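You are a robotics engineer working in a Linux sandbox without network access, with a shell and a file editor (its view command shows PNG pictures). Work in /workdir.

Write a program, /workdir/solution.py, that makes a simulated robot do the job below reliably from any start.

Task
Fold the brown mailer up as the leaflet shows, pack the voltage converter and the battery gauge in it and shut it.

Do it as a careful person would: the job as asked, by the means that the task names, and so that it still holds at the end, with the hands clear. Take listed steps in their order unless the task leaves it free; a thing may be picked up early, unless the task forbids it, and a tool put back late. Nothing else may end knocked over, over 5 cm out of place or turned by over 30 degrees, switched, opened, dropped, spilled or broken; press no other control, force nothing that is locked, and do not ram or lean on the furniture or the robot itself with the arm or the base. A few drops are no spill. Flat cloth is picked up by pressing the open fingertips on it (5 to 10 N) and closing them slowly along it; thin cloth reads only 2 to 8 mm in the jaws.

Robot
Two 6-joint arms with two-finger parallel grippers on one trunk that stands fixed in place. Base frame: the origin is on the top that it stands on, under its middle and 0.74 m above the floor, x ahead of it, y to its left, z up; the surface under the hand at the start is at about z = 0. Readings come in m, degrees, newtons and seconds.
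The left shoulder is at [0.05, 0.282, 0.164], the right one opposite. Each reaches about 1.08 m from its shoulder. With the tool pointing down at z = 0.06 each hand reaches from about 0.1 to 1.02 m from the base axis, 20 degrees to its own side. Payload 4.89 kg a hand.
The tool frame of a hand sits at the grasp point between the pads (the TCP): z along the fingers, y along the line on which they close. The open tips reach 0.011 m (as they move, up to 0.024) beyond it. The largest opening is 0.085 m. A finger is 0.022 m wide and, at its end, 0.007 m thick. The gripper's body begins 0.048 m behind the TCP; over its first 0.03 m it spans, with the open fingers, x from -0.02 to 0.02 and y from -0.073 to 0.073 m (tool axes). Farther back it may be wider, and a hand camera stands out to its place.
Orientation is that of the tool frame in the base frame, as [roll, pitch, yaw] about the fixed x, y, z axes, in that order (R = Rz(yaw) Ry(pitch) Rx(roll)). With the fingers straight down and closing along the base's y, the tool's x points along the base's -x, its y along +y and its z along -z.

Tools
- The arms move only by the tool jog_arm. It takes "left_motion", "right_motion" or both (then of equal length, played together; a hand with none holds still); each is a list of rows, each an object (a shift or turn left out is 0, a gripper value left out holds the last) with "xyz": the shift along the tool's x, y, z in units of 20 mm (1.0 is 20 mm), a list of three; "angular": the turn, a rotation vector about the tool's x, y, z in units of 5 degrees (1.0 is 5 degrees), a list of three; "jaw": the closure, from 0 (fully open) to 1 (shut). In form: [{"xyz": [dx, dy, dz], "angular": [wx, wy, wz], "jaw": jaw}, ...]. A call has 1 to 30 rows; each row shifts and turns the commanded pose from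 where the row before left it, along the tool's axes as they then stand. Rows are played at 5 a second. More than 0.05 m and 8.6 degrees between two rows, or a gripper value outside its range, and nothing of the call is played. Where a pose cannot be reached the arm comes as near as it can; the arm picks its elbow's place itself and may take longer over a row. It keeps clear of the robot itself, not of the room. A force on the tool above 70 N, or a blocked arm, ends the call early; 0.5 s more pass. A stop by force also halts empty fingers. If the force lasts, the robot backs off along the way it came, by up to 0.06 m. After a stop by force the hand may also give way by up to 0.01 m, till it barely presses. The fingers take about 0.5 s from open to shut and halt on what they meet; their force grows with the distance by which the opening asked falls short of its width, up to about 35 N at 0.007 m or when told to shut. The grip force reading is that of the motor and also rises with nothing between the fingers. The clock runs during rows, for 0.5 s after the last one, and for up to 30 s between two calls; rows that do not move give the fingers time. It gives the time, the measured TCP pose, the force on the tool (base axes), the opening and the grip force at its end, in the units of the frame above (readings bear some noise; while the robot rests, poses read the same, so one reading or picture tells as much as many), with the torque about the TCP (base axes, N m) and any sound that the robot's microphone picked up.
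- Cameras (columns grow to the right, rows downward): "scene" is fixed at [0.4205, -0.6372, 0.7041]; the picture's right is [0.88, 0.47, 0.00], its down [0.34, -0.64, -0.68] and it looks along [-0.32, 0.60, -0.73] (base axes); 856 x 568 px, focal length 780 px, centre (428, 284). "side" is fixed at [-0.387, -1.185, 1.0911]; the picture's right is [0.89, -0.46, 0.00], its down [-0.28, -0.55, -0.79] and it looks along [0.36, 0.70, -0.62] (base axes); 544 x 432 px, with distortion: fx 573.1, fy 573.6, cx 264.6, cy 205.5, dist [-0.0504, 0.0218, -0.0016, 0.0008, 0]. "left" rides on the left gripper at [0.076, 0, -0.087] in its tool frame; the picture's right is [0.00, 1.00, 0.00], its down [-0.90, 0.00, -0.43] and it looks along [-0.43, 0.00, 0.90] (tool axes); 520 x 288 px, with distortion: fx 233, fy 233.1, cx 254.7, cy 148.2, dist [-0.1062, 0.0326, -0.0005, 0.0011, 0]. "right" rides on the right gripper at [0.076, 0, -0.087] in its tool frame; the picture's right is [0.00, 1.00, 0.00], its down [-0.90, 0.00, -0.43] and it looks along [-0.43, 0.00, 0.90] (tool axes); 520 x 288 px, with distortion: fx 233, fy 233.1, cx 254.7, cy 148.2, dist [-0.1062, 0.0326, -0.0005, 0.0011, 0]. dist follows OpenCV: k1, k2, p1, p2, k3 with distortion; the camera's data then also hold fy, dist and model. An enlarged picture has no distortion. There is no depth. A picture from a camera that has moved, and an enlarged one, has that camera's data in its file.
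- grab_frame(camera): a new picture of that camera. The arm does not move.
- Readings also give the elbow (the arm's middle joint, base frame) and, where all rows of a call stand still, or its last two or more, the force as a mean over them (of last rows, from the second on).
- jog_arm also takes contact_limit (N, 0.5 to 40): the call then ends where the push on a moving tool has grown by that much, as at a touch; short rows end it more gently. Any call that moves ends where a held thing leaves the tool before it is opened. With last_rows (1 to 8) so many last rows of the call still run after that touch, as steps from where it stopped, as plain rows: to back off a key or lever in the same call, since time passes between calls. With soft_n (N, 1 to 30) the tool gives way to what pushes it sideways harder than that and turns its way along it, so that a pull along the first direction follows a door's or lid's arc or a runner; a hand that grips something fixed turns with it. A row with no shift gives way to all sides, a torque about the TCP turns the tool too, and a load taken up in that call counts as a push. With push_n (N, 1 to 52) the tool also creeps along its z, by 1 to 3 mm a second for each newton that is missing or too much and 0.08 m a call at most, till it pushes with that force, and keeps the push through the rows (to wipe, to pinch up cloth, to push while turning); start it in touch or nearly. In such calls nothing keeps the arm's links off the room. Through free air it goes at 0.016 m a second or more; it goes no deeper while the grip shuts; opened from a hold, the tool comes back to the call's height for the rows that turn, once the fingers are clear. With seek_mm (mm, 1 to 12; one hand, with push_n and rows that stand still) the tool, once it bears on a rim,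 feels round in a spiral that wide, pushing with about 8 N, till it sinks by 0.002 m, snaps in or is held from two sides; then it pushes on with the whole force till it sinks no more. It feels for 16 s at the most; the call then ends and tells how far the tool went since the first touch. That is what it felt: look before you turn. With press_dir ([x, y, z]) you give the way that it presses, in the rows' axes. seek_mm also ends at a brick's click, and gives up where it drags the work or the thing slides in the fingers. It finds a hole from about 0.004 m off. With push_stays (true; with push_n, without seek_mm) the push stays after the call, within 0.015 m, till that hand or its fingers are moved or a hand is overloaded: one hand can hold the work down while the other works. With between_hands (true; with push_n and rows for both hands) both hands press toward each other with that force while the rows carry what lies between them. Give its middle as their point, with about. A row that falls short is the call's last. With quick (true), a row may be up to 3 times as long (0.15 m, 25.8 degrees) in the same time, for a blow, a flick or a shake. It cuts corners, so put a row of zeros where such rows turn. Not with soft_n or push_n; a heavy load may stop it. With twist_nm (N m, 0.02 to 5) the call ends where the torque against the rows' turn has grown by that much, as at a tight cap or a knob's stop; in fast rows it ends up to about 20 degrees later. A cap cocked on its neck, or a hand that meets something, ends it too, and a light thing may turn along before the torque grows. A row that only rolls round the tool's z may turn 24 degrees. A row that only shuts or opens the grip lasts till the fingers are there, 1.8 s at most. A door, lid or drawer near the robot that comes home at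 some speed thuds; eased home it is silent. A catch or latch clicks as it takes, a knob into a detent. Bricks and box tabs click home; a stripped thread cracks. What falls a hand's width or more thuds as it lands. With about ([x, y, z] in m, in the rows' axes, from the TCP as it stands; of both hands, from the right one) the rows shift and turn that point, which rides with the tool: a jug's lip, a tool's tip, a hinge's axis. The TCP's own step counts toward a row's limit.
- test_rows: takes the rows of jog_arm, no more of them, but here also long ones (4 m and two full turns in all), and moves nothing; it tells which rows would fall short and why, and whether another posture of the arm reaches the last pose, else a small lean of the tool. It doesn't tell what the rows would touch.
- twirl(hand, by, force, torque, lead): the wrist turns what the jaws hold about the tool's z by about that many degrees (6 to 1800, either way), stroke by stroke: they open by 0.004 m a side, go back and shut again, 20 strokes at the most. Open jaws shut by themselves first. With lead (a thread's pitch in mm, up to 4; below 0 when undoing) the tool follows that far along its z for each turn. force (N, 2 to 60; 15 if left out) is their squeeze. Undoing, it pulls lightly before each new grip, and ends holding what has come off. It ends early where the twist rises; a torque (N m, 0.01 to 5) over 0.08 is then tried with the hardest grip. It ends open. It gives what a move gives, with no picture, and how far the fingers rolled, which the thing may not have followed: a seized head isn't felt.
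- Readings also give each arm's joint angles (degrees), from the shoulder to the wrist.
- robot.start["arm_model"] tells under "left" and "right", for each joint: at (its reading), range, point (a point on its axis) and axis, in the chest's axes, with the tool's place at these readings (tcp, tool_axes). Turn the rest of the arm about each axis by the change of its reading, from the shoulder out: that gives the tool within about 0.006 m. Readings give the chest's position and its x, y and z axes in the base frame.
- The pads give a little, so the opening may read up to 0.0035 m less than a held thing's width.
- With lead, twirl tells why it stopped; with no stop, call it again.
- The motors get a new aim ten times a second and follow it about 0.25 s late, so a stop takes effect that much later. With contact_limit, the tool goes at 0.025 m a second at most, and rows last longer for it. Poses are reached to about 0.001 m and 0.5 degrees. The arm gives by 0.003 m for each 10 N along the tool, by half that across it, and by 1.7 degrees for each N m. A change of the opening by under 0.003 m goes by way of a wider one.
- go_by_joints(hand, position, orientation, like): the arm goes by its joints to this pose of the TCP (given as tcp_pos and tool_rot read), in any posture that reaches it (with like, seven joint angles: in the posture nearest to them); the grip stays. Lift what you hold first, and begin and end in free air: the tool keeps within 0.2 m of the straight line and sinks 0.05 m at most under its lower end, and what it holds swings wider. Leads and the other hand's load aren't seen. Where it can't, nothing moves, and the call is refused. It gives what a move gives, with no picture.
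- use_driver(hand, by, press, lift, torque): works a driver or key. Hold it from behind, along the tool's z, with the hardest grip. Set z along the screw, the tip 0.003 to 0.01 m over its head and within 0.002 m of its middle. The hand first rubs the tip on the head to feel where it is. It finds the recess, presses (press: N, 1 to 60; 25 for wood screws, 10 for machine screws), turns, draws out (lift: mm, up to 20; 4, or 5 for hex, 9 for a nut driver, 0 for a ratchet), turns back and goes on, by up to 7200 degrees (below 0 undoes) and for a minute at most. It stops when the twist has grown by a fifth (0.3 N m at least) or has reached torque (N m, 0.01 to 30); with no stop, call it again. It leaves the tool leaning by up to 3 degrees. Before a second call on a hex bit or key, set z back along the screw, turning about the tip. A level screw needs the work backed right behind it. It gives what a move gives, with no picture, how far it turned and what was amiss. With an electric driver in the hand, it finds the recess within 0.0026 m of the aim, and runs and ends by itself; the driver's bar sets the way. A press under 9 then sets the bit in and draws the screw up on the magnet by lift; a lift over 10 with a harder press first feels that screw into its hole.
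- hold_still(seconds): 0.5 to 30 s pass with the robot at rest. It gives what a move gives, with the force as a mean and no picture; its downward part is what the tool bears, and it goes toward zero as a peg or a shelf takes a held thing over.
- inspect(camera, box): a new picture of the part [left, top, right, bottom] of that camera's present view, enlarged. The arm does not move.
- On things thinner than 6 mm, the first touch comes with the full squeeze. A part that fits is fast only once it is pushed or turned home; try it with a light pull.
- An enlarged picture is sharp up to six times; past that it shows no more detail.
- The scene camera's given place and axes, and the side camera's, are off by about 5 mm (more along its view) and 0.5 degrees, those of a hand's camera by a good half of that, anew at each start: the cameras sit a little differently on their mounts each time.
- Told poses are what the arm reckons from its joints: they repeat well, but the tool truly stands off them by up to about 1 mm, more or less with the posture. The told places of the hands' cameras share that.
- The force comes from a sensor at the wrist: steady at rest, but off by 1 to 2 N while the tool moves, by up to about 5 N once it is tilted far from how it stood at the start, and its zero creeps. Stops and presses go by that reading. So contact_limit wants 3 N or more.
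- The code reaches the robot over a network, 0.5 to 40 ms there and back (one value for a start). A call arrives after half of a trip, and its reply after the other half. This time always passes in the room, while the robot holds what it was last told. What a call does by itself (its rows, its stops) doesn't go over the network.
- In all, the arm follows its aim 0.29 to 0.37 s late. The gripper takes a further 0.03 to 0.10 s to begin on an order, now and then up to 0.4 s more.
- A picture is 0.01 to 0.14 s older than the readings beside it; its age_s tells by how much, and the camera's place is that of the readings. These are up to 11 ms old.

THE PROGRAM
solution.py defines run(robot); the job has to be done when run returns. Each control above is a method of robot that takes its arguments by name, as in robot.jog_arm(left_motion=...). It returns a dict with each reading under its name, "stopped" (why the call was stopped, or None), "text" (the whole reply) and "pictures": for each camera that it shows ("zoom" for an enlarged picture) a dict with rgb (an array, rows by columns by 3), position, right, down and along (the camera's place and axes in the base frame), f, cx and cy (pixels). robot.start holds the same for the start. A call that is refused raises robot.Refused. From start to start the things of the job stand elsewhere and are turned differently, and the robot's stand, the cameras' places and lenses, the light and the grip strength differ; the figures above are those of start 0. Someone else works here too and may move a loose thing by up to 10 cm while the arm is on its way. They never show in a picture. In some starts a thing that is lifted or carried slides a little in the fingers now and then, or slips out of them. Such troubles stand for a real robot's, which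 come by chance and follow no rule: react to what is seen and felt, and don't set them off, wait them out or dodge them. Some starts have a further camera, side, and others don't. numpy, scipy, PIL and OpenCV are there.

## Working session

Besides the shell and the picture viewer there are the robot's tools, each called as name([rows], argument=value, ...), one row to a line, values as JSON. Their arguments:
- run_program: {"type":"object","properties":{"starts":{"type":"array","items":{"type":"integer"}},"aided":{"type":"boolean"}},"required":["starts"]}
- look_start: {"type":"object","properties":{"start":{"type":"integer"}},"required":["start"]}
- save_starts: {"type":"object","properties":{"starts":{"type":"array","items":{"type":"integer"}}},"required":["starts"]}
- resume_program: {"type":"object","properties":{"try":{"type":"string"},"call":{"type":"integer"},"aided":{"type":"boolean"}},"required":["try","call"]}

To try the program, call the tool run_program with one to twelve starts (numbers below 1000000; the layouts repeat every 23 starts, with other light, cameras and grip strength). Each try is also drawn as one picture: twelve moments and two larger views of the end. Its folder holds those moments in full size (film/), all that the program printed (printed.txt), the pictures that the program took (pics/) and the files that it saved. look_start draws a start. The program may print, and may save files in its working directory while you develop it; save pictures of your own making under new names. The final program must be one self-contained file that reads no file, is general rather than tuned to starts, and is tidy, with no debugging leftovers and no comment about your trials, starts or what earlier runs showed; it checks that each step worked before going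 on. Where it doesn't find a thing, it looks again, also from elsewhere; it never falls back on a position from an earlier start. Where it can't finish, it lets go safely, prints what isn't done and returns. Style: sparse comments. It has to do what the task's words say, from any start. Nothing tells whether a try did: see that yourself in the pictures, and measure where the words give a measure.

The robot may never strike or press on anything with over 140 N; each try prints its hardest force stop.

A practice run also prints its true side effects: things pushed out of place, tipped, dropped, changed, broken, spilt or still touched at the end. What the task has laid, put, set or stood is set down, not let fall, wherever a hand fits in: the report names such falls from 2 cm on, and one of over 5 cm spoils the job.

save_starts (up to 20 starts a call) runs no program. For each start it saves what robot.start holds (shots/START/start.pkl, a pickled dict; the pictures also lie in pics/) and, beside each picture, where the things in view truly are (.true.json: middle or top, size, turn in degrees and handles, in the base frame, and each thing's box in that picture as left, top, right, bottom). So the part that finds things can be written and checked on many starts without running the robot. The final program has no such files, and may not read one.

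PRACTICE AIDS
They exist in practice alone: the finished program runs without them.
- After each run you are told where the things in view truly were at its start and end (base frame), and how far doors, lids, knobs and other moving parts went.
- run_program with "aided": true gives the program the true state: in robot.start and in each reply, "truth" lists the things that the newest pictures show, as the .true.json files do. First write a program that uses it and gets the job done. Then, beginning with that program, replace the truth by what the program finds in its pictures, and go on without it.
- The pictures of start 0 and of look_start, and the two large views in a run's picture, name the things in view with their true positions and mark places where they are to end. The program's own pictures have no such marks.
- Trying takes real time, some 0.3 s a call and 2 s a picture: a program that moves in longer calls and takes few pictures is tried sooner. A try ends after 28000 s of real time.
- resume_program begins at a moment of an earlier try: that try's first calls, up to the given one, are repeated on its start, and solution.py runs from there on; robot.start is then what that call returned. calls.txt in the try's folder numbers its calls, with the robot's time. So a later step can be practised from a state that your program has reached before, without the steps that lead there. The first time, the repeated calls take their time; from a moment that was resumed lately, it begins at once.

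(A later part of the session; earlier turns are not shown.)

View /workdir/v.png

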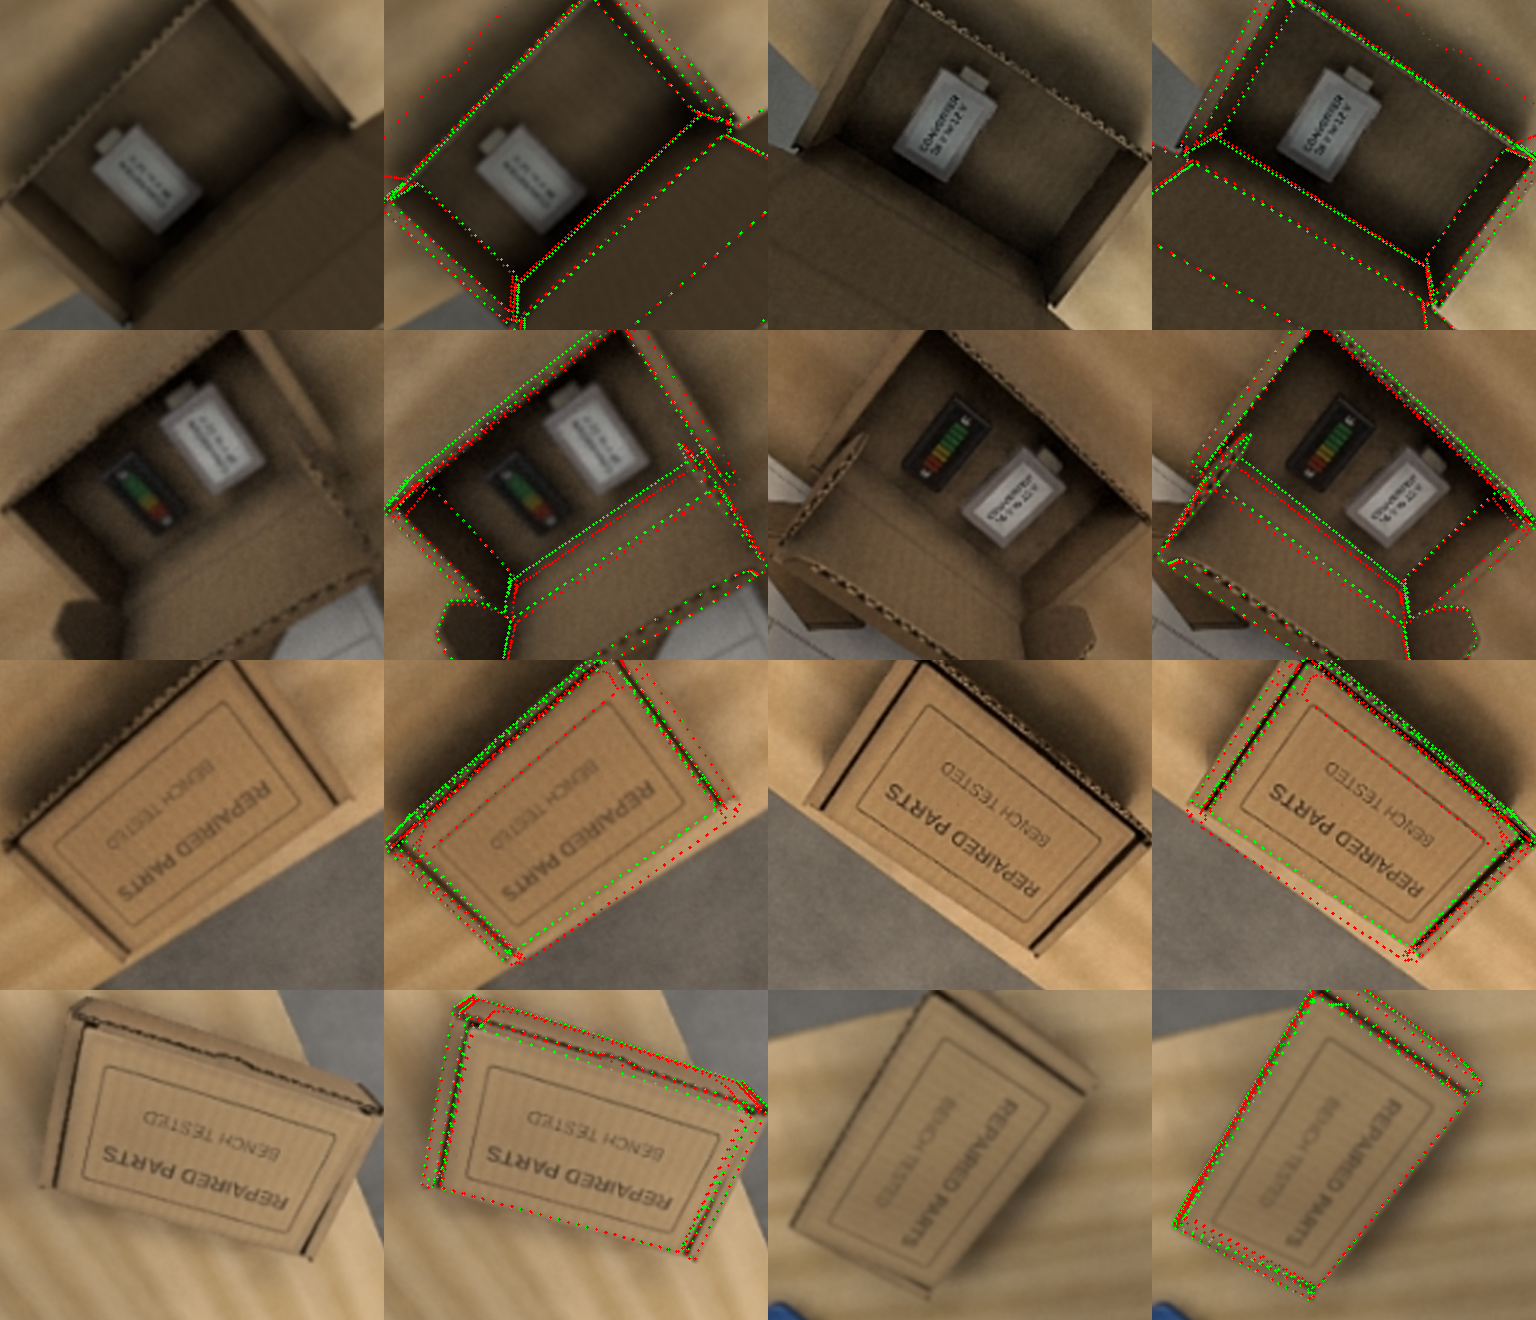

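```bash
cd /workdir; ls; wc -l src/*.py; cat src/50_job.py
```

```text
a.txt
a2.txt
b.txt
b2.txt
benches.pkl
crop.py
dbg.py
dbg2.py
dev.py
draw.py
dry.py
e.py
e0.py
ed.py
ev.py
fake.py
lay.py
lay2.py
layouts.pkl
lg.sh
mk.sh
mkbench.py
mont.py
mos.py
old
ov.py
pics
runs
shots
solution.py
src
st.py
start0
t.py
t2.py
tr.py
tt.sh
tv.py
tw.py
tw.sh
v.png
v2.png
x.py
   290 src/10_geometry.py
   161 src/20_rig.py
   261 src/30_vision.py
   150 src/35_room.py
   217 src/40_strokes.py
   269 src/45_plan.py
   551 src/50_job.py
    73 src/dev.py
  1972 total


# ---- the job

MIDDLE = vec(0.2, 0, 0)
SEEN = 0.13  # the least agreement of the pictures with a mailer that is where it is thought to be
STANDS_OUT = 0.4  # the least contrast of a thing with what is round it


def walls(end, *angles):
    return {(name, end): angle for name, angle in zip(WALL, angles)}


class Hands:
    """Looking, and the small moves that all steps share."""

    def __init__(self, robot):
        self.robot, self.rig = robot, Rig(robot)
        self.mounts = {hand: np.zeros(6) for hand in SIDE}
        self.mailer, self.bench, self.fixed, self.things = None, None, NOTHING, {}
        self.load, self.shunned, self.doubted = None, [], None

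    def room(self, without=None):
        return np.vstack([self.fixed] + [thing.balls(0.009, 0.011) for thing in self.things.values() if thing is not without])

    def obstacles(self):
        return np.vstack([self.room(), self.mailer.balls() if self.mailer else NOTHING])

    def travel(self, hand, pose):
        self.rig.travel(hand, pose, self.obstacles(), self.load)

    def park(self, hand):
        if np.linalg.norm(self.rig.aim[hand][0] - REST[hand][0]) > 0.01:
            self.travel(hand, REST[hand])

    def snap(self, hand):
        picture = self.robot.grab_frame(camera=hand)['pictures'][hand]
        return View(hand, picture, np.vstack([POST, ARM_FEET, *(all_balls(h, [self.rig.aim[h]]) for h in SIDE)]), self.mounts)

    def look(self, hand, target, side, distance=0.36, tilts=(22, 8, 35)):
        """A picture of a point, from as near to the given side as the hand can get; None if it cannot."""
        hard, bodies = self.obstacles(), self.rig.bodies(OTHER[hand])
        for roll, tilt in itertools.product((0, 30, -30, 60, -60, 90, -90, 135, -135, 180), tilts):
            pose = viewpoint(target, distance, turn(Z, roll) @ unit(side), tilt)
            if clearance(hand, [pose], hard, bodies) > 0.02 and self.rig.route(hand, pose, hard, tries=0):
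                self.travel(hand, pose)
                return self.snap(hand)
        return None

    def look_round(self, target, side, **options):
        views = []
        for hand, s in SIDE.items():
            views.append(self.look(hand, target, side + 0.8 * s * Y, **options))
            self.park(hand)
        return [view for view in views if view]

    def overview(self):
        views = []
        for hand, s in SIDE.items():
            for x, y, tilt in (0.2, 0.2, 0), (0.24, 0, 0), (0, 0.12, -28):
                pose = viewpoint(vec(x, y * s, 0), 0.47, -X, tilt)
                if self.rig.route(hand, pose, self.obstacles(), tries=0):
                    self.travel(hand, pose)
                    views.append(self.snap(hand))
            self.park(hand)
        return views

    def survey(self):
        paths = {}
        for hand, pose in self.rig.aim.items():
            up = shifted(pose, max(0, 0.34 - pose[0][2]) * Z)
            paths[hand] = through([pose] + around_shoulder(hand, [up] + between(up, REST[hand], 0.03), 0))
        if not self.rig.play(paths):
            raise Trouble('the hands were stopped on their way from the start')
        views = self.overview()
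        blank = search_mailer(views, Mailer(*MIDDLE[:2], 0), (0.22, 0.32), np.arange(-180, 180, 2.5))
        views += self.look_round(blank.at(0, 0.04, 0), X)
        self.mailer = refine(views, blank, calibrate=list(SIDE), windows=(5, 4, 3, 2, 2))
        if agreement(views, self.mailer) < SEEN:
            raise Trouble('the flat mailer is not in sight')
        self.bench = Bench(views)
        self.fixed = np.vstack([self.bench.leaflet_balls(), self.bench.tray.balls(0.006, 0.006, hollow=True) if self.bench.tray else NOTHING])
        self.things = {thing.size: thing for score, thing in self.bench.find_things(views, self.mailer, SIZES) if score > STANDS_OUT}

    def locate(self, scans=(), views=None):
        """Finds the mailer anew, and the angles of the creases named in scans."""
        for side in (-self.mailer.v, -self.mailer.v, self.mailer.u, -self.mailer.u, self.mailer.v):
            views = views or self.look_round(self.mailer.at(0, 0.02, 0.03), side)
            if views:
                found = find_mailer(views, self.mailer, scans)
                if agreement(views, found) < SEEN + 0.03:
                    found = find_mailer(views, found, scans, swing=180)
                if agreement(views, found) >= SEEN:
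                    before, self.mailer = self.mailer, found
                    if found.near(before, 0.015, 10):
                        return views
            views = None
        raise Trouble('the mailer is not in sight')

    def approach(self, hand, pose, follower=None):
        """Goes to a pose over the mailer and makes sure that it still lies there.

        The other hand goes ahead to its own pose if it could not get past afterwards."""
        if follower and not self.rig.route(OTHER[hand], follower, self.obstacles(), tries=0, bodies=bulk(hand, [pose])):
            self.travel(OTHER[hand], follower)
        self.travel(hand, pose)
        self.confirm(hand)

    def confirm(self, hand):
        if self.doubted and self.doubted.near(self.mailer, 0.004, 2):
            self.doubted = None
            return
        views = [self.snap(hand)]
        found = find_mailer(views, self.mailer)
        if agreement(views, found) < 0.6 * SEEN or not found.near(self.mailer, 0.006, 4):
            self.doubted = self.mailer
            raise Trouble('the mailer does not lie where it was')

    def touch_down(self, hand, path):
        self.rig.move(hand, path[1])
        if not self.rig.touch(hand, -0.016 * Z):
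            raise Trouble('nothing under the hand that should press on the mailer')

    def hold_down(self, hand, path, force, follower):
        self.approach(hand, path[0], follower)
        self.touch_down(hand, path)
        self.rig.press(hand, force)

    def pinch(self, hand, path):
        self.rig.move(hand, path[1], step=0.006, contact_limit=12)
        self.rig.grip(hand, 1)
        if not 0.001 < self.rig.opening(hand) < 0.006:
            raise Trouble('the fingers did not close on the card')

    def draw_back(self, hand, distance=0.055):
        """Lets go of what the hand pinches or presses on."""
        rig = self.rig
        if rig.aim[hand][2] > 0.9 and rig.opening(hand) > 0.001:
            rig.grip(hand, jaw_for(0.03))
        rig.move(hand, shifted(rig.aim[hand], -distance * rig.aim[hand][1][:, 2]), step=0.02)
        rig.resync(hand)

    def clear_off(self):
        """Takes both hands away from the mailer."""
        for hand in SIDE:
            if gap(hand_balls([self.rig.aim[hand]]), self.obstacles()) < 0.008:
                self.draw_back(hand)
        for hand in sorted(SIDE, key=lambda h: not self.rig.route(h, REST[h], self.obstacles(), tries=0)):
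            self.park(hand)

    def arrange(self, make_works):
        """Slides the mailer to where one of the works can be done: (work, leading hand, paths)."""
        for need in (GOOD - 0.003, FAIR, FAIR, FAIR, 0):
            works, room = list(make_works(self.mailer)), self.room()
            best = not any(self.mailer.near(place, 0.03, 20) for place in self.shunned) and best_work(works, self.mailer, room, self.bench, 0, 0.02)
            if best and best[0] >= min(need, best[1].most - 0.002):
                break
            move = find_place(works, self.mailer, room, self.bench, best[0] + 0.002 if best else FAIR, self.shunned)
            if not move:
                break
            self.slide(*move)
            best = None
        if not best:
            raise Trouble('the hands find no room to work')
        return best[1:]

    def slide(self, place, hand, path):
        self.approach(hand, path[0])
        if self.mailer.folds['front'] > 45:
            self.pinch(hand, path)
            self.mailer = place
            self.rig.move(hand, *path[2:], step=0.015, swing=4, carrying=True)
        else:
            self.touch_down(hand, path)
            self.mailer = place
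            level = [shifted(pose, self.rig.aim[hand][0] - path[2][0]) for pose in sampled(path[2:], 13)]
            self.rig.play({hand: (level[:1] * 5 + level[1:])[:30]}, carrying=True, push_n=18, press_dir=(path[2][1].T @ -Z).tolist())
            self.rig.resync(hand)
        self.draw_back(hand)
        self.locate()


class Job(Hands):
    def __init__(self, robot):
        super().__init__(robot)
        self.packed, self.counted = {}, False

    def angle(self, name):
        return self.mailer.folds[name]

    def open_ends(self):
        return [end for end in (1, -1) if self.angle(('outer', end)) < 80]

    def expect(self, folds):
        self.mailer = self.mailer.folded(folds)

    def settled_force(self, hand, path):
        self.rig.play({hand: path + path[-1:] * 2})
        return self.rig.force(hand)

    def pry_front(self):
        """Raises the flat front wall by rubbing a fingertip up its edge, pressed toward the crease."""
        _, hand, (press, (pose, *_)) = self.arrange(pry_works)
        rig, out, R = self.rig, -self.mailer.v, pose[1]
        hinge = self.mailer.at(self.mailer.local(pose[0])[0], -HINGE_V, CARD / 2)
        self.hold_down(OTHER[hand], press, 32, pose)
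        self.travel(hand, pose)
        ground = rig.aim[hand][0][2] - reach_of(1) if rig.touch(hand, -0.012 * Z, step=0.0015) else 0
        if rig.force(OTHER[hand])[2] < 20:
            rig.press(OTHER[hand], 32)
        zero = self.settled_force(hand, [(vec(*pose[0][:2], ground + 0.0008 + reach_of(1)), R, 1)])
        if not rig.touch(hand, -0.016 * out, step=0.001):
            raise Trouble("the finger did not meet the front wall's edge")
        tip = rig.aim[hand][0] + R @ tip_corner(R, 1, -out) - hinge
        radius, low = tip @ out, np.degrees(np.arctan2(tip[2], tip @ out))
        force, done = self.settled_force(hand, [rig.aim[hand]]) - zero, 0
        for angle in (0, 0, 8, 16, 26, 38, 50):
            radius -= np.clip((12.5 - force @ (cos(done) * out + sin(done) * Z)) / 3500, -0.002, 0.003)
            arc = [tip_at(hinge + radius * (cos(a) * out + sin(a) * Z), R, -out) for a in np.linspace(done, angle, 4) + low]
            force, done = self.settled_force(hand, arc) - zero, angle
            if angle and np.linalg.norm(force) < 3:
                raise Trouble("the finger lost the front wall's edge")
        rig.move(hand, shifted(rig.aim[hand], 0.028 * out), step=0.005)
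        self.expect({'front': 17})

    def fold_front(self):
        _, hand, (press, stroke) = self.arrange(front_works)
        self.hold_down(OTHER[hand], press, 32, stroke[0])
        self.travel(hand, stroke[0])
        self.rig.move(hand, *stroke, step=0.01)
        self.expect({'front': 77})
        self.rig.wait(10)
        self.rig.move(hand, *stroke[:9:-1], shifted(stroke[9], -0.02 * self.mailer.v))

    def crease_back(self):
        """With the back wall held down, lifts the floor by the front wall, so that the lid then stands off the table."""
        _, hand, (swing, press) = self.arrange(crease_works)
        self.approach(hand, swing[0], press[0])
        self.pinch(hand, swing)
        self.travel(OTHER[hand], press[0])
        self.touch_down(OTHER[hand], press)
        self.rig.press(OTHER[hand], 25)
        self.rig.move(hand, *swing[2:], step=0.01, swing=4)
        self.rig.wait(2)
        self.rig.move(hand, *swing[:5:-1], step=0.01, swing=4)
        self.expect(tipped(21))

    def fold_back(self):
        _, hand, (stroke, press) = self.arrange(back_works)
        self.hold_down(OTHER[hand], press, 35, stroke[0])
        self.expect({'floor': 0})
        self.travel(hand, stroke[0])
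        self.rig.move(hand, *stroke[:7], step=0.012)
        self.rig.move(hand, *stroke[7:37], step=0.02)
        self.expect({'back': 94, 'front': 69, ('back ear', 1): -33, ('back ear', -1): -33})
        self.rig.move(hand, *stroke[37:46], step=0.004)
        self.rig.wait(20)
        self.rig.move(hand, *stroke[46:])

    def sweep(self, hand, panel, path, rest):
        self.travel(hand, path[0])
        self.rig.move(hand, *path[:-9], step=0.01)
        self.expect({panel: rest})
        self.rig.wait(4)
        self.rig.move(hand, *path[-9:])

    def hold_front(self, hand, path):
        self.approach(hand, path[0])
        self.pinch(hand, path)
        self.rig.move(hand, path[3])
        self.expect({'front': 89, 'back': min(91, self.angle('back'))})

    def close_end(self):
        """Folds both ears in, rolls the end panel over them and presses its tab home."""
        work, hand, (hold, roll, *sweeps, flap, seat) = self.arrange(lambda mailer: end_works(mailer, self.open_ends()))
        rig, helper, end = self.rig, OTHER[hand], work.end
        ears = loose_ears(self.mailer, end)
        self.hold_front(helper, hold)
        for ear, path in zip(ears, sweeps):
            self.sweep(hand, ear, path, 88)
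        # Leaning outward, the back wall would lift its ear into the rolled wall's way; leaning inward, its wing.
        self.travel(hand, flap[0])
        self.pinch(hand, flap)
        self.expect({'back': 87.5})
        self.draw_back(hand)
        view = ears and self.look(hand, self.mailer.at(end * EAR_U, 0, 0.04), -self.mailer.v, distance=0.3)
        if view:
            self.mailer = fit_mailer([view], self.mailer, [scan(ear, -40, 110, 5) for ear in ears])
        if any(self.angle(ear) < 68 for ear in ears):
            raise Trouble('an ear is not folded in')
        self.travel(hand, roll[0])
        clicks = rig.clicks
        rig.move(helper, hold[4], swing=3)
        rig.move(hand, roll[1], step=0.015)
        rig.move(helper, hold[3], swing=2)
        rig.move(hand, *roll[1:], step=0.008)
        self.expect(walls(end, 51, 35, 71))
        locked = any(self.lock_tab(hand, roll[-4:], clicks) for _ in range(2))
        self.draw_back(hand, 0.06)
        if not locked:
            raise Trouble("the wall's tab did not click home")
        self.expect({**walls(end, 90, 85, 95), ('front ear', end): 90, ('back ear', end): 90})
        self.travel(hand, seat[0])
        rig.move(hand, seat[1])
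        rig.touch(hand, -0.014 * Z, force=12, step=0.001)
        self.draw_back(hand, 0.03)

    def lock_tab(self, hand, closing, clicks):
        """Strokes down the rolled wall with a light squeeze, which draws the inner wall's tab into its slot."""
        rig = self.rig
        if rig.aim[hand][0][2] < closing[-1][0][2] - 0.002:
            rig.grip(hand, closing[0][2])
            rig.move(hand, *closing, step=0.008)
        rig.grip(hand, jaw_for(0.0055), 3)
        for _ in range(8):
            if rig.clicks == clicks and rig.force(hand)[2] < 42:
                rig.play({hand: [shifted(rig.aim[hand], -0.003 * Z)] * 2})
        rig.move(hand, shifted(rig.aim[hand], (rig.measured(hand)[0][2] - rig.aim[hand][0][2]) * Z), step=0.003)
        return rig.clicks > clicks

    def end_scans(self):
        scans = []
        for end in self.open_ends():
            curls = itertools.product(range(0, 61, 10), ((0, 0), (15, 25), (35, 71)))
            scans.append([walls(end, outer, *curl) for outer, curl in curls] + [walls(end, 90, 85, 95)])
            scans += [scan((name, end), -40, 110, 5) for name in ('front ear', 'back ear')]
        return scans

    def bend_wing(self):
        ends = [end for end in (1, -1) if self.angle(('wing', end)) < 87]
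        work, hand, (hold, path) = self.arrange(lambda mailer: wing_works(mailer, ends))
        self.hold_front(OTHER[hand], hold)
        self.sweep(hand, ('wing', work.end), path, 93)

    def bend_flap(self):
        _, hand, (hold, path) = self.arrange(flap_works)
        self.hold_front(OTHER[hand], hold)
        self.travel(hand, path[0])
        self.pinch(hand, path)
        self.rig.move(hand, *path[2:])
        self.expect({'back': 89, 'flap': 39})
        self.rig.wait(3)
        self.rig.move(hand, *path[-2:-10:-1])
        self.draw_back(hand)

    def shut_lid(self):
        _, hand, (press, stroke, square) = self.arrange(shut_works)
        self.hold_down(OTHER[hand], press, 30, stroke[0])
        self.travel(hand, stroke[0])
        for first in range(0, len(stroke), 4):
            if not self.rig.go(hand, *stroke[first:first + 4], step=0.005, contact_limit=25):
                self.rig.move(hand, *stroke[first::-1])
                raise Trouble('the lid jams')
        self.expect({'lid': 89, 'flap': 90})
        self.rig.touch(hand, -0.012 * Z, force=12)
        self.rig.wait(2)
        self.draw_back(hand)
        self.travel(hand, square[0])
        self.rig.move(hand, square[1])
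        self.rig.touch(hand, square[2][0] - square[1][0], force=5, step=0.0015)
        self.rig.move(hand, square[0])

    def grips_on(self, thing, hard, enough, slants=(0,)):
        """(room, hand, grip) of each grip on a block that has enough room."""
        grips = itertools.product(SIDE, thing_grips(thing, slants))
        rated = [(clearance(hand, grip, hard, PARKED[OTHER[hand]], enough=enough), hand, grip) for hand, grip in grips]
        return [entry for entry in rated if entry[0] >= enough]

    def transfer(self, thing, spots, height, enough=0.001):
        """The roomiest way to take a block to one of the spots: (hand, grip, spot)."""
        others = np.vstack([self.room(thing), self.mailer.balls()])
        hard, ways = others[others[:, 2] > 0.004] - GIVE, []
        for room, hand, grip in self.grips_on(thing, hard, FAIR) or self.grips_on(thing, hard, enough, (0, 10, -10)):
            rooms = [min(room, 0.015, clearance(hand, set_down(grip[1], thing, spot, height), hard, PARKED[OTHER[hand]], enough=enough)) for spot in spots]
            ways += [(rooms[k], hand, grip, spots[k]) for k in np.argsort(np.negative(rooms), kind='stable')[:2] if rooms[k] >= enough]
        ways.sort(key=lambda way: -way[0])
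        for tries, (_, hand, grip, spot) in [(0, way) for way in ways] + [(TRIES, way) for way in ways[:12]]:
            if (self.rig.route(hand, grip[0], self.obstacles(), tries=tries)
                    and self.rig.route(hand, set_down(grip[1], thing, spot, height)[0], others, thing.load(grip[1]), tries, grip[0])):
                return hand, grip, spot
        raise Cramped('no hand can take the thing there')

    def carry_thing(self, thing, spots, height):
        """Takes a block to the best of the spots and returns that spot."""
        rig = self.rig
        hand, grip, spot = self.transfer(thing, spots, height)
        self.travel(hand, grip[0])
        self.check_thing(hand, thing)
        held = self.grasp(hand, thing, grip[1])
        self.load = thing.load(held)
        over, down = [(*pose[:2], 1.0) for pose in set_down(held, thing, spot, height)]
        try:
            rig.move(hand, (*grip[0][:2], 1.0), step=0.02, carrying=True)
            self.travel(hand, over)
            if self.in_mailer(spot):
                self.confirm(hand)
            if rig.go(hand, shifted(down, 0.012 * Z), step=0.005, contact_limit=6, carrying=True):
                rig.touch(hand, -0.02 * Z, force=4, step=0.0015)
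            if rig.opening(hand) < 0.01:
                raise Trouble('the thing slipped from the fingers')
            if rig.aim[hand][0][2] > down[0][2] + 0.028:
                raise Trouble('the thing met something on its way down')
        except Trouble:
            if rig.opening(hand) > 0.01:
                rig.move(hand, shifted(rig.aim[hand], 0.03 * Z), carrying=True)
                self.travel(hand, (*grip[0][:2], 1.0))
                rig.touch(hand, held[0] - grip[0][0] - 0.008 * Z, force=4, step=0.003)
            raise
        finally:
            rig.grip(hand, jaw_for(rig.opening(hand) + 0.009))
            self.load = None
            rig.move(hand, shifted(rig.aim[hand], max(0, over[0][2] - rig.aim[hand][0][2]) * Z), step=0.02)
        return spot

    def check_thing(self, hand, thing):
        """Makes sure from close by that a block still lies where it did, unless it has only just been found."""
        counted, self.counted = self.counted, False
        (score, seen), = self.bench.find_things([self.snap(hand)], self.mailer, [thing.size], thing.centre, (0.06, 0.06), 0.001)
        self.note_thing(thing, seen, score)
        shift = abs((seen.centre - thing.centre) @ turn(Z, thing.yaw))
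        if not counted and (score < STANDS_OUT or shift[0] > 0.01 or shift[1] > 0.005 or abs(wrap(seen.yaw - thing.yaw, 180)) > 12):
            del self.things[thing.size]
            raise Trouble('a thing does not lie where it was')

    def grasp(self, hand, thing, pose):
        rig = self.rig
        del self.things[thing.size]
        rig.move(hand, shifted(pose, 0.022 * Z), step=0.005, contact_limit=10)
        if rig.touch(hand, -0.022 * Z, force=5):
            if rig.aim[hand][0][2] > pose[0][2] + 0.008:
                rig.move(hand, shifted(pose, 0.06 * Z))
                raise Trouble('a finger came down on the thing')
            rig.move(hand, shifted(rig.aim[hand], 0.002 * Z))
        held = rig.aim[hand]
        rig.grip(hand, 1)
        if not 0.012 < rig.opening(hand) < 0.045:
            rig.grip(hand, pose[2])
            rig.move(hand, shifted(pose, 0.06 * Z))
            raise Trouble('the fingers did not close on the thing')
        return held

    def note_thing(self, thing, seen, score):
        pass

    def in_mailer(self, thing):
        u, v, _ = self.mailer.local(thing.centre)
        return not self.open_ends() and abs(u) < HINGE_U and abs(v) < HINGE_V

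    def take_stock(self):
        """Searches for the things that are not accounted for; packed holds how far along the mailer those in it lie."""
        def near():
            return self.locate(views=self.look_round(self.mailer.at(0, 0, 0.01), -self.mailer.v, tilts=(8, 0, 22)))

        views = []
        for search in (near, self.overview):
            if len(self.things) + len(self.packed) == 2:
                return
            views += search()
            for score, thing in self.bench.find_things(views, self.mailer, SIZES):
                if score > STANDS_OUT and thing.size not in (*self.things, *self.packed):
                    if self.in_mailer(thing):
                        self.packed[thing.size] = self.mailer.local(thing.centre)[0]
                    elif search is not near:
                        self.things[thing.size], self.counted = thing, True
        if len(self.things) + len(self.packed) < 2:
            raise Trouble('the converter or the gauge is not in sight')

    def in_the_way(self):
        card, tray = self.mailer.balls(), self.bench.tray
        return [thing for thing in self.things.values() if not (tray and tray.covers(thing.centre))
                and (np.linalg.norm(thing.centre - MIDDLE) < 0.215 or gap(thing.balls(0.009, 0.009), card) < 0.025)]

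    def clear_place(self):
        self.take_stock()
        if self.in_the_way():
            self.put_aside(self.in_the_way()[0])

    def put_aside(self, thing):
        others = np.vstack([self.room(thing), self.mailer.balls(), POST, ARM_FEET])
        grid = itertools.product(np.arange(0.1, 0.36, 0.02), np.sign(thing.centre[1]) * np.arange(0.2, 0.37, 0.02), range(0, 360, 45))
        spots = [Block((x, y), yaw, thing.length, thing.width) for x, y, yaw in grid if self.bench.holds(vec(x, y), 0.05)]
        spots = [spot for spot in spots if np.linalg.norm(spot.centre - MIDDLE) > 0.23 and gap(spot.balls(0.009, 0.009, 0.02), others) > 0.02]
        spots.sort(key=lambda spot: np.linalg.norm(spot.centre - vec(0.27, np.sign(spot.centre[1]) * 0.3, 0)))
        self.things[thing.size] = self.carry_thing(thing, spots[:40], 0.04)

    def pack(self):
        self.take_stock()
        if not self.things:
            return
        thing, ends = self.things[max(self.things)], [-np.copysign(1, u) for u in self.packed.values()] or [1, -1]
        grips = [(hand, grip) for _, hand, grip in self.grips_on(thing, self.room(thing) - GIVE, GOOD) if self.rig.route(hand, grip[0], self.obstacles(), tries=0)]

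        def works(mailer):
            card = mailer.balls(without=['floor'])
            for hand, grip in grips:
                step = Step(True, [set_down(grip[1], thing, slot, 0.08) for slot in slots(mailer, thing, ends)], card)
                if max(step.rooms) >= FAIR:
                    yield Work(mailer, 0, [step], apart=(card, all_balls(hand, grip)), hands=[hand])

        if not any(works(self.mailer)):
            return self.put_aside(thing)
        self.arrange(works)
        self.carry_thing(thing, slots(self.mailer, thing, ends), 0.08)

    def steps(self):
        """In order: what is to be done, how, whether it is done, and the creases to read afterwards."""
        wings = ('wing', 1), ('wing', -1)
        backs = [tipped(angle) for angle in np.arange(0, 40, 1.5)] + [{'back': angle, 'floor': 0} for angle in np.arange(26, 106, 2)]
        return [('clearing the work place', self.clear_place, lambda: len(self.things) == 2 and not self.in_the_way(), None),
                ('prying up the front wall', self.pry_front, lambda: self.angle('front') > 12, lambda: [scan('front', 0, 40, 3)]),
                ('folding the front wall', self.fold_front, lambda: self.angle('front') > 62, lambda: [scan('front', 0, 100, 4)]),
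                ('creasing the back wall', self.crease_back, lambda: self.angle('back') > 10, lambda: [backs]),
                ('folding the back wall', self.fold_back, lambda: self.angle('back') > 82, lambda: [backs]),
                ('rolling the ends', self.close_end, lambda: not self.open_ends(), self.end_scans),
                ('packing', self.pack, lambda: len(self.packed) == 2, None),
                ('bending the wings', self.bend_wing, lambda: min(map(self.angle, wings)) > 86, lambda: [scan(wing, 0, 110, 4) for wing in wings]),
                ('bending the tuck flap', self.bend_flap, lambda: self.angle('flap') > 25, lambda: [scan('flap', -24, 70, 4)]),
                ('shutting the lid', self.shut_lid, lambda: self.angle('lid') > 80, lambda: [scan('lid', 0, 94, 2)])]

    def do(self, name, step, done, scans):
        self.shunned = []
        for _ in range(8):
            if done():
                return
            failed = False
            try:
                step()
            except Trouble as trouble:
                print(f'{name}: {trouble}')
                self.shunned += [self.mailer] * isinstance(trouble, Cramped)
                failed = True
            self.clear_off()
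            if scans or failed:
                self.locate(scans() if scans else ())
        if not done():
            raise Trouble(f'{name} did not work')


def run(robot):
    job = Job(robot)
    steps = job.steps()
    try:
        job.survey()
        while steps:
            job.do(*steps[0])
            del steps[0]
        print('The mailer is folded, packed and shut.')
    except (Trouble, robot.Refused) as trouble:
        print(f"Stopped, since {trouble}. Not done: {', '.join(step[0] for step in steps)}.")
        with contextlib.suppress(Trouble, robot.Refused):
            job.clear_off()
```

```bash
cd /workdir; cat src/30_vision.py
```

```text
# ---- pictures

BINS = 16
CAMERA, SIGHT = vec(0.076, 0, -0.087), vec(-sin(15), 0, cos(15))


def viewpoint(target, distance, x, tilt):
    """The pose from which the hand's camera sees a target above its fingers, looking away from x."""
    return pose_at(target, upright(x, 15 - tilt, -x), CAMERA + distance * SIGHT, 0.0)


def line_strength(grey, width=1.3):
    """For BINS directions, how much each pixel looks like an edge or a dark line across that direction (0 to 1)."""
    y, x = np.mgrid[-8:9, -8:9]
    planes = []
    for angle in np.arange(BINS) * 180 / BINS:
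        across, along = (x * cos(angle) + y * sin(angle)) / width, (y * cos(angle) - x * sin(angle)) / 3.0
        bell = np.exp(-(across ** 2 + along ** 2) / 2)
        step, dip = across * bell, (across ** 2 - 1) * bell
        step, dip = [cv2.filter2D(grey, -1, (k - bell * k.sum() / bell.sum()) / abs(k).sum()) for k in (step, dip)]
        planes.append(0.6 * step ** 2 + 1.5 * np.maximum(dip, 0) ** 2)
    return np.array(planes)


def squash(energy, valid):
    grain = np.median(energy.mean(0)[valid]) if valid.any() else 1.0
    return energy / (energy + 2 * np.roll(energy, BINS // 2, 0) + 0.25 * energy.max(0) + 8 * grain + 1e-6)


class View:
    """A picture with its camera; mount corrects the told place (turn and shift in the camera's axes)."""

    def __init__(self, name, picture, robot_balls, mounts):
        self.name, self.picture, self.mounts, self.rgb = name, picture, mounts, picture['rgb']
        self.told = np.column_stack([picture[k] for k in ('right', 'down', 'along')])
        self.free = np.ones(self.rgb.shape[:2], np.uint8)
        rim = np.array([(cos(a), sin(a), 0) for a in range(0, 360, 30)])
        for ball in robot_balls:
            ray = ball[:3] - self.place()[0]
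            if ray @ self.told[:, 2] > 1.2 * ball[3] and np.linalg.norm(ray) > ball[3] + 0.012:
                disc = rim @ np.linalg.svd(ray[None])[2][[1, 2, 0]]
                cv2.fillConvexPoly(self.free, np.clip(self.project(ball[:3] + 1.1 * ball[3] * disc), -4000, 4000).astype(np.int32), 0)
        self.free = cv2.erode(self.free, np.ones((7, 7)), borderValue=0) > 0
        self.grey = np.log(self.rgb.mean(2, dtype='f4') + 12)
        self.energy = line_strength(self.grey)
        self.lines = squash(self.energy, self.free)

    def place(self, mount=None):
        mount = self.mounts[self.name] if mount is None else mount
        return self.picture['position'] + self.told @ mount[3:], self.told @ cv2.Rodrigues(mount[:3])[0]

    def project(self, points, mount=None):
        position, axes = self.place(mount)
        local, c = (points - position) @ axes, self.picture
        depth = np.maximum(local[..., 2], np.hypot(local[..., 0], local[..., 1]) / 5 + 1e-6)
        x, y = local[..., 0] / depth, local[..., 1] / depth
        k1, k2, p1, p2, k3 = c.get('dist', np.zeros(5))
        r = np.minimum(x * x + y * y, 2.5)
        radial = 1 + r * (k1 + r * (k2 + r * k3))
        x, y = x * radial + 2 * p1 * x * y + p2 * (r + 2 * x * x), y * radial + 2 * p2 * x * y + p1 * (r + 2 * y * y)
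        return np.stack([x * c['f'] + c['cx'], y * c.get('fy', c['f']) + c['cy']], -1)

    def at(self, image, points):
        """The image's values where points appear, and whether they are in free view."""
        size = vec(*self.free.shape[::-1])
        column, row = np.moveaxis(np.rint(np.clip(self.project(points), 0, size - 1)).astype(int), -1, 0)
        return image[row, column], self.free[row, column]

    def flattened(self, image, grid):
        pixels = np.clip(self.project(grid), -10, 4000).astype('f4')
        return cv2.remap(image, pixels, None, cv2.INTER_LINEAR, borderMode=cv2.BORDER_REPLICATE), self.at(image, grid)[1]

    def across(self, points, tangents):
        """Pixels, unit normals and direction bins of line pieces."""
        pixels = self.project(points)
        along = self.project(points + 0.001 * tangents) - pixels
        angle = np.arctan2(along[:, 0], -along[:, 1])
        return pixels, np.column_stack([np.cos(angle), np.sin(angle)]), np.rint(angle / np.pi * BINS).astype(int) % BINS

    def sample(self, planes, pixels, bins):
        bins = np.broadcast_to(bins, pixels.shape[:-1])
        return ndimage.map_coordinates(planes, [bins, pixels[..., 1], pixels[..., 0]], order=1)


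def plane(xs, ys, z):
    return np.stack([*np.meshgrid(xs, ys, indexing='ij'), np.full((len(xs), len(ys)), z)], -1)


# ---- finding the mailer by its edges and creases

def make_edges():
    points, tangents, owners = [], [], []
    for name, (*_, outline) in PANELS.items():
        for a, b in zip(outline, np.roll(outline, -1, 0)):
            n = int(round(np.linalg.norm(b - a) / 0.006))
            for t in (np.arange(n) + 0.5) / max(n, 1):
                points.append(a + (b - a) * t), tangents.append(unit(b - a)), owners.append(list(PANELS).index(name))
    return np.array(points), np.array(tangents), np.array(owners)


def make_chart():
    """The panels' numbers on a millimetre grid over the flat blank."""
    chart = np.full((600, 600), 255, np.uint8)
    for number, (*_, outline) in enumerate(PANELS.values()):
        cv2.fillPoly(chart, [np.rint(outline[:, 1::-1] * 1000 + 300).astype(np.int32)], number)
    return chart


EDGE_POINTS, EDGE_TANGENTS, EDGE_OWNERS = make_edges()
CHART = make_chart()
CHANCE = 0.2  # the line strength that speaks neither for nor against an edge


def edges_of(mailer):
    frames = mailer.frames()
    R, shift = [np.array([frames[name][k] for name in PANELS])[EDGE_OWNERS] for k in (0, 1)]
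    points = np.einsum('nij,nj->ni', R, EDGE_POINTS) + shift
    # What lies on the table shows its upper face.
    points[:, 2] = np.maximum(points[:, 2], CARD)
    return points, np.einsum('nij,nj->ni', R, EDGE_TANGENTS)


def in_sight(view, mailer, points):
    eye, frames, seen = view.place()[0], mailer.frames(), view.at(view.free, points)[1]
    for number, name in enumerate(PANELS):
        R, shift = frames[name]
        start, ends = (eye - shift) @ R - CARD / 2 * Z, (points - shift) @ R - CARD / 2 * Z
        behind = (ends[:, 2] * np.sign(start[2]) < -0.002)
        hits = start + (ends[behind] - start) * (start[2] / (start[2] - ends[behind, 2:]))
        seen[behind] &= CHART[tuple(np.clip(hits[:, :2] * 1000 + 300.5, 0, 599).astype(int).T)] != number
    return seen


def sighted(view, mailer, points, tangents):
    """Which edge points a view shows; their pixels, normals and bins; and their share in the line that they fall on."""
    seen = np.flatnonzero(in_sight(view, mailer, points))
    pixels, normals, bins = view.across(points[seen], tangents[seen])
    spots = np.column_stack([pixels, 3 * cos(360 * bins / BINS), 3 * sin(360 * bins / BINS)])
    crowd = np.maximum(0, 1 - cKDTree(spots).query(spots, 8, distance_upper_bound=3.5)[0] / 3.5).sum(1)
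    return seen, pixels, normals, bins, 1 / crowd


def evidence(views, mailer):
    """How much the views speak for the mailer's edges, and how much of them is in sight."""
    edges, total, count = edges_of(mailer), 0, 0
    for view in views:
        _, pixels, _, bins, share = sighted(view, mailer, *edges)
        total, count = total + share @ (view.sample(view.lines, pixels, bins) - CHANCE), count + share.sum()
    return total, count


def rough_places(views, mailer, reach, yaws, keep=6, step=0.003):
    """The likeliest places within reach, judged by the edges on the table and at the height of the rim."""
    span = int(np.ceil(0.3 / step))
    xs, ys = [c + step * np.arange(-int(r / step) - span, int(r / step) + span + 1) for c, r in zip(mailer.centre, reach)]
    points, tangents = edges_of(mailer)
    seen = np.any([in_sight(view, mailer, points) for view in views], 0) if any(mailer.folds.values()) else np.ones(len(points), bool)
    layers = []
    for z in (CARD, 0.06):
        level = seen & (abs(points[:, 2] - z) < 0.005) & (abs(tangents[:, 2]) < 0.3)
        if level.any():
            flat = [view.flattened(view.grey, plane(xs, ys, z)) for view in views]
            votes = sum((squash(line_strength(grey, 1.1), free) - CHANCE) * free for grey, free in flat)
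            votes /= np.sqrt(np.maximum(1, sum(free for _, free in flat)))
            layers.append((points[level] - mailer.centre, tangents[level], votes.astype('f4')))
    found, size = [], (len(xs) - 2 * span, len(ys) - 2 * span)
    for yaw in yaws:
        score, R = np.zeros(size, 'f4'), turn(Z, yaw)
        for offsets, directions, votes in layers:
            cells, directions = np.rint(offsets @ R.T / step).astype(int) + span, directions @ R.T
            bins = np.rint(np.arctan2(directions[:, 1], -directions[:, 0]) / np.pi * BINS).astype(int) % BINS
            for (i, j, _), k in zip(cells, bins):
                score += votes[k, i:i + size[0], j:j + size[1]]
        for _ in range(3):
            i, j = np.unravel_index(score.argmax(), size)
            found.append((score[i, j], mailer.moved(xs[i + span], ys[j + span], mailer.yaw + yaw)))
            score[max(0, i - 3):i + 4, max(0, j - 3):j + 4] = -np.inf
    places = []
    for _, place in sorted(found, key=lambda f: -f[0]):
        if len(places) < keep and not any(place.near(other, 0.008, 8) for other in places):
            places.append(place)
    return places


def refine(views, mailer, free=(), calibrate=(), windows=(4, 3, 2)):
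    """Fits the mailer's place, the named folds and the named cameras' mounts to the nearest lines."""
    mounts = views[0].mounts

    def unpack(values):
        moved = mailer.moved(*(mailer.centre[:2] + values[:2] / 1000), mailer.yaw + values[2])
        moved.folds.update({name: mailer.folds[name] + change for name, change in zip(free, values[3:])})
        own = values[3 + len(free):].reshape(-1, 6) / 1000
        return moved, {**mounts, **dict(zip(calibrate, own))}

    values = np.concatenate([np.zeros(3 + len(free)), *(mounts[name] * 1000 for name in calibrate)])
    doubt = np.concatenate([(20, 20, 10), np.full(len(free), 15), *([6, 6, 6, 3, 3, 3] for _ in calibrate)])
    for window in windows:
        now, fitted = unpack(values)
        mounts.update(fitted)
        points, tangents = edges_of(now)
        matches, steps = [], np.arange(-window, window + 0.1, 0.25)
        for view in views:
            seen, pixels, normals, bins, share = sighted(view, now, points, tangents)
            track = pixels[:, None] + steps[:, None] * normals[:, None]
            best = (view.sample(view.energy, track, bins[:, None]) * np.exp(-0.5 * (steps / window) ** 2)).argmax(1)
            targets = track[np.arange(len(seen)), best]
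            weights = share * np.maximum(0, view.sample(view.lines, targets, bins) - CHANCE / 2) * (abs(steps[best]) < window)
            matches.append((view, seen, targets, normals, np.sqrt(weights)))

        def misfit(trial):
            moved, tried = unpack(trial)
            ends = edges_of(moved)[0]
            errors = [w * ((view.project(ends[seen], tried[view.name]) - targets) * normals).sum(1) for view, seen, targets, normals, w in matches]
            return np.concatenate([e / np.sqrt(1 + abs(e) / 0.5) for e in errors] + [trial / doubt])

        values = least_squares(misfit, values, max_nfev=6, diff_step=None, x_scale=doubt).x
    mailer, fitted = unpack(values)
    mounts.update(fitted)
    return mailer


def agreement(views, mailer):
    total, count = evidence(views, mailer)
    return total / max(count, 60)


def scan(name, *limits):
    return [{name: angle} for angle in np.arange(*limits)]


def fit_mailer(views, expected, scans):
    """Refits the mailer near its place; each scan lists folds of which one holds. What is hidden stays as expected."""
    def merit(trial):
        return evidence(views, trial)[0] - sum(min(3, 0.1 * abs(trial.folds[name] - expected.folds[name])) for name in names)

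    names, mailer = {name for trials in scans for name in trials[0]}, expected
    scans = [scan(name, 60, 101, 3) for name in ('back', 'front') if expected.folds[name] > 55 and name not in names] + list(scans)
    names |= {'floor', 'front', 'back'}
    for _ in range(2):
        for trials in scans:
            mailer = max(mailer, *map(mailer.folded, trials), key=merit)
        mailer = refine(views, mailer, [name for name in PANELS if name in names and mailer.folds[name]], windows=(5, 3, 2))
    return mailer


def search_mailer(views, mailer, reach, yaws):
    places = [refine(views, place, windows=(4,)) for place in rough_places(views, mailer, reach, yaws)]
    return max(places, key=lambda place: evidence(views, place)[0])


def find_mailer(views, mailer, scans=(), swing=45):
    """Fits the mailer where it was and, in case it has been moved, where else it seems to be; returns the better."""
    near = fit_mailer(views, mailer, scans)
    other = search_mailer(views, near, (0.125, 0.125), np.arange(-swing, swing + 1, 3))
    if other.near(near, 0.003, 2):
        return near
    far = fit_mailer(views, mailer.moved(*other.centre[:2], other.yaw), scans)
    better = evidence(views, far)[0] > 1.1 * evidence(views, near)[0] and agreement(views, far) > agreement(views, near)
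    return far if better else near
```

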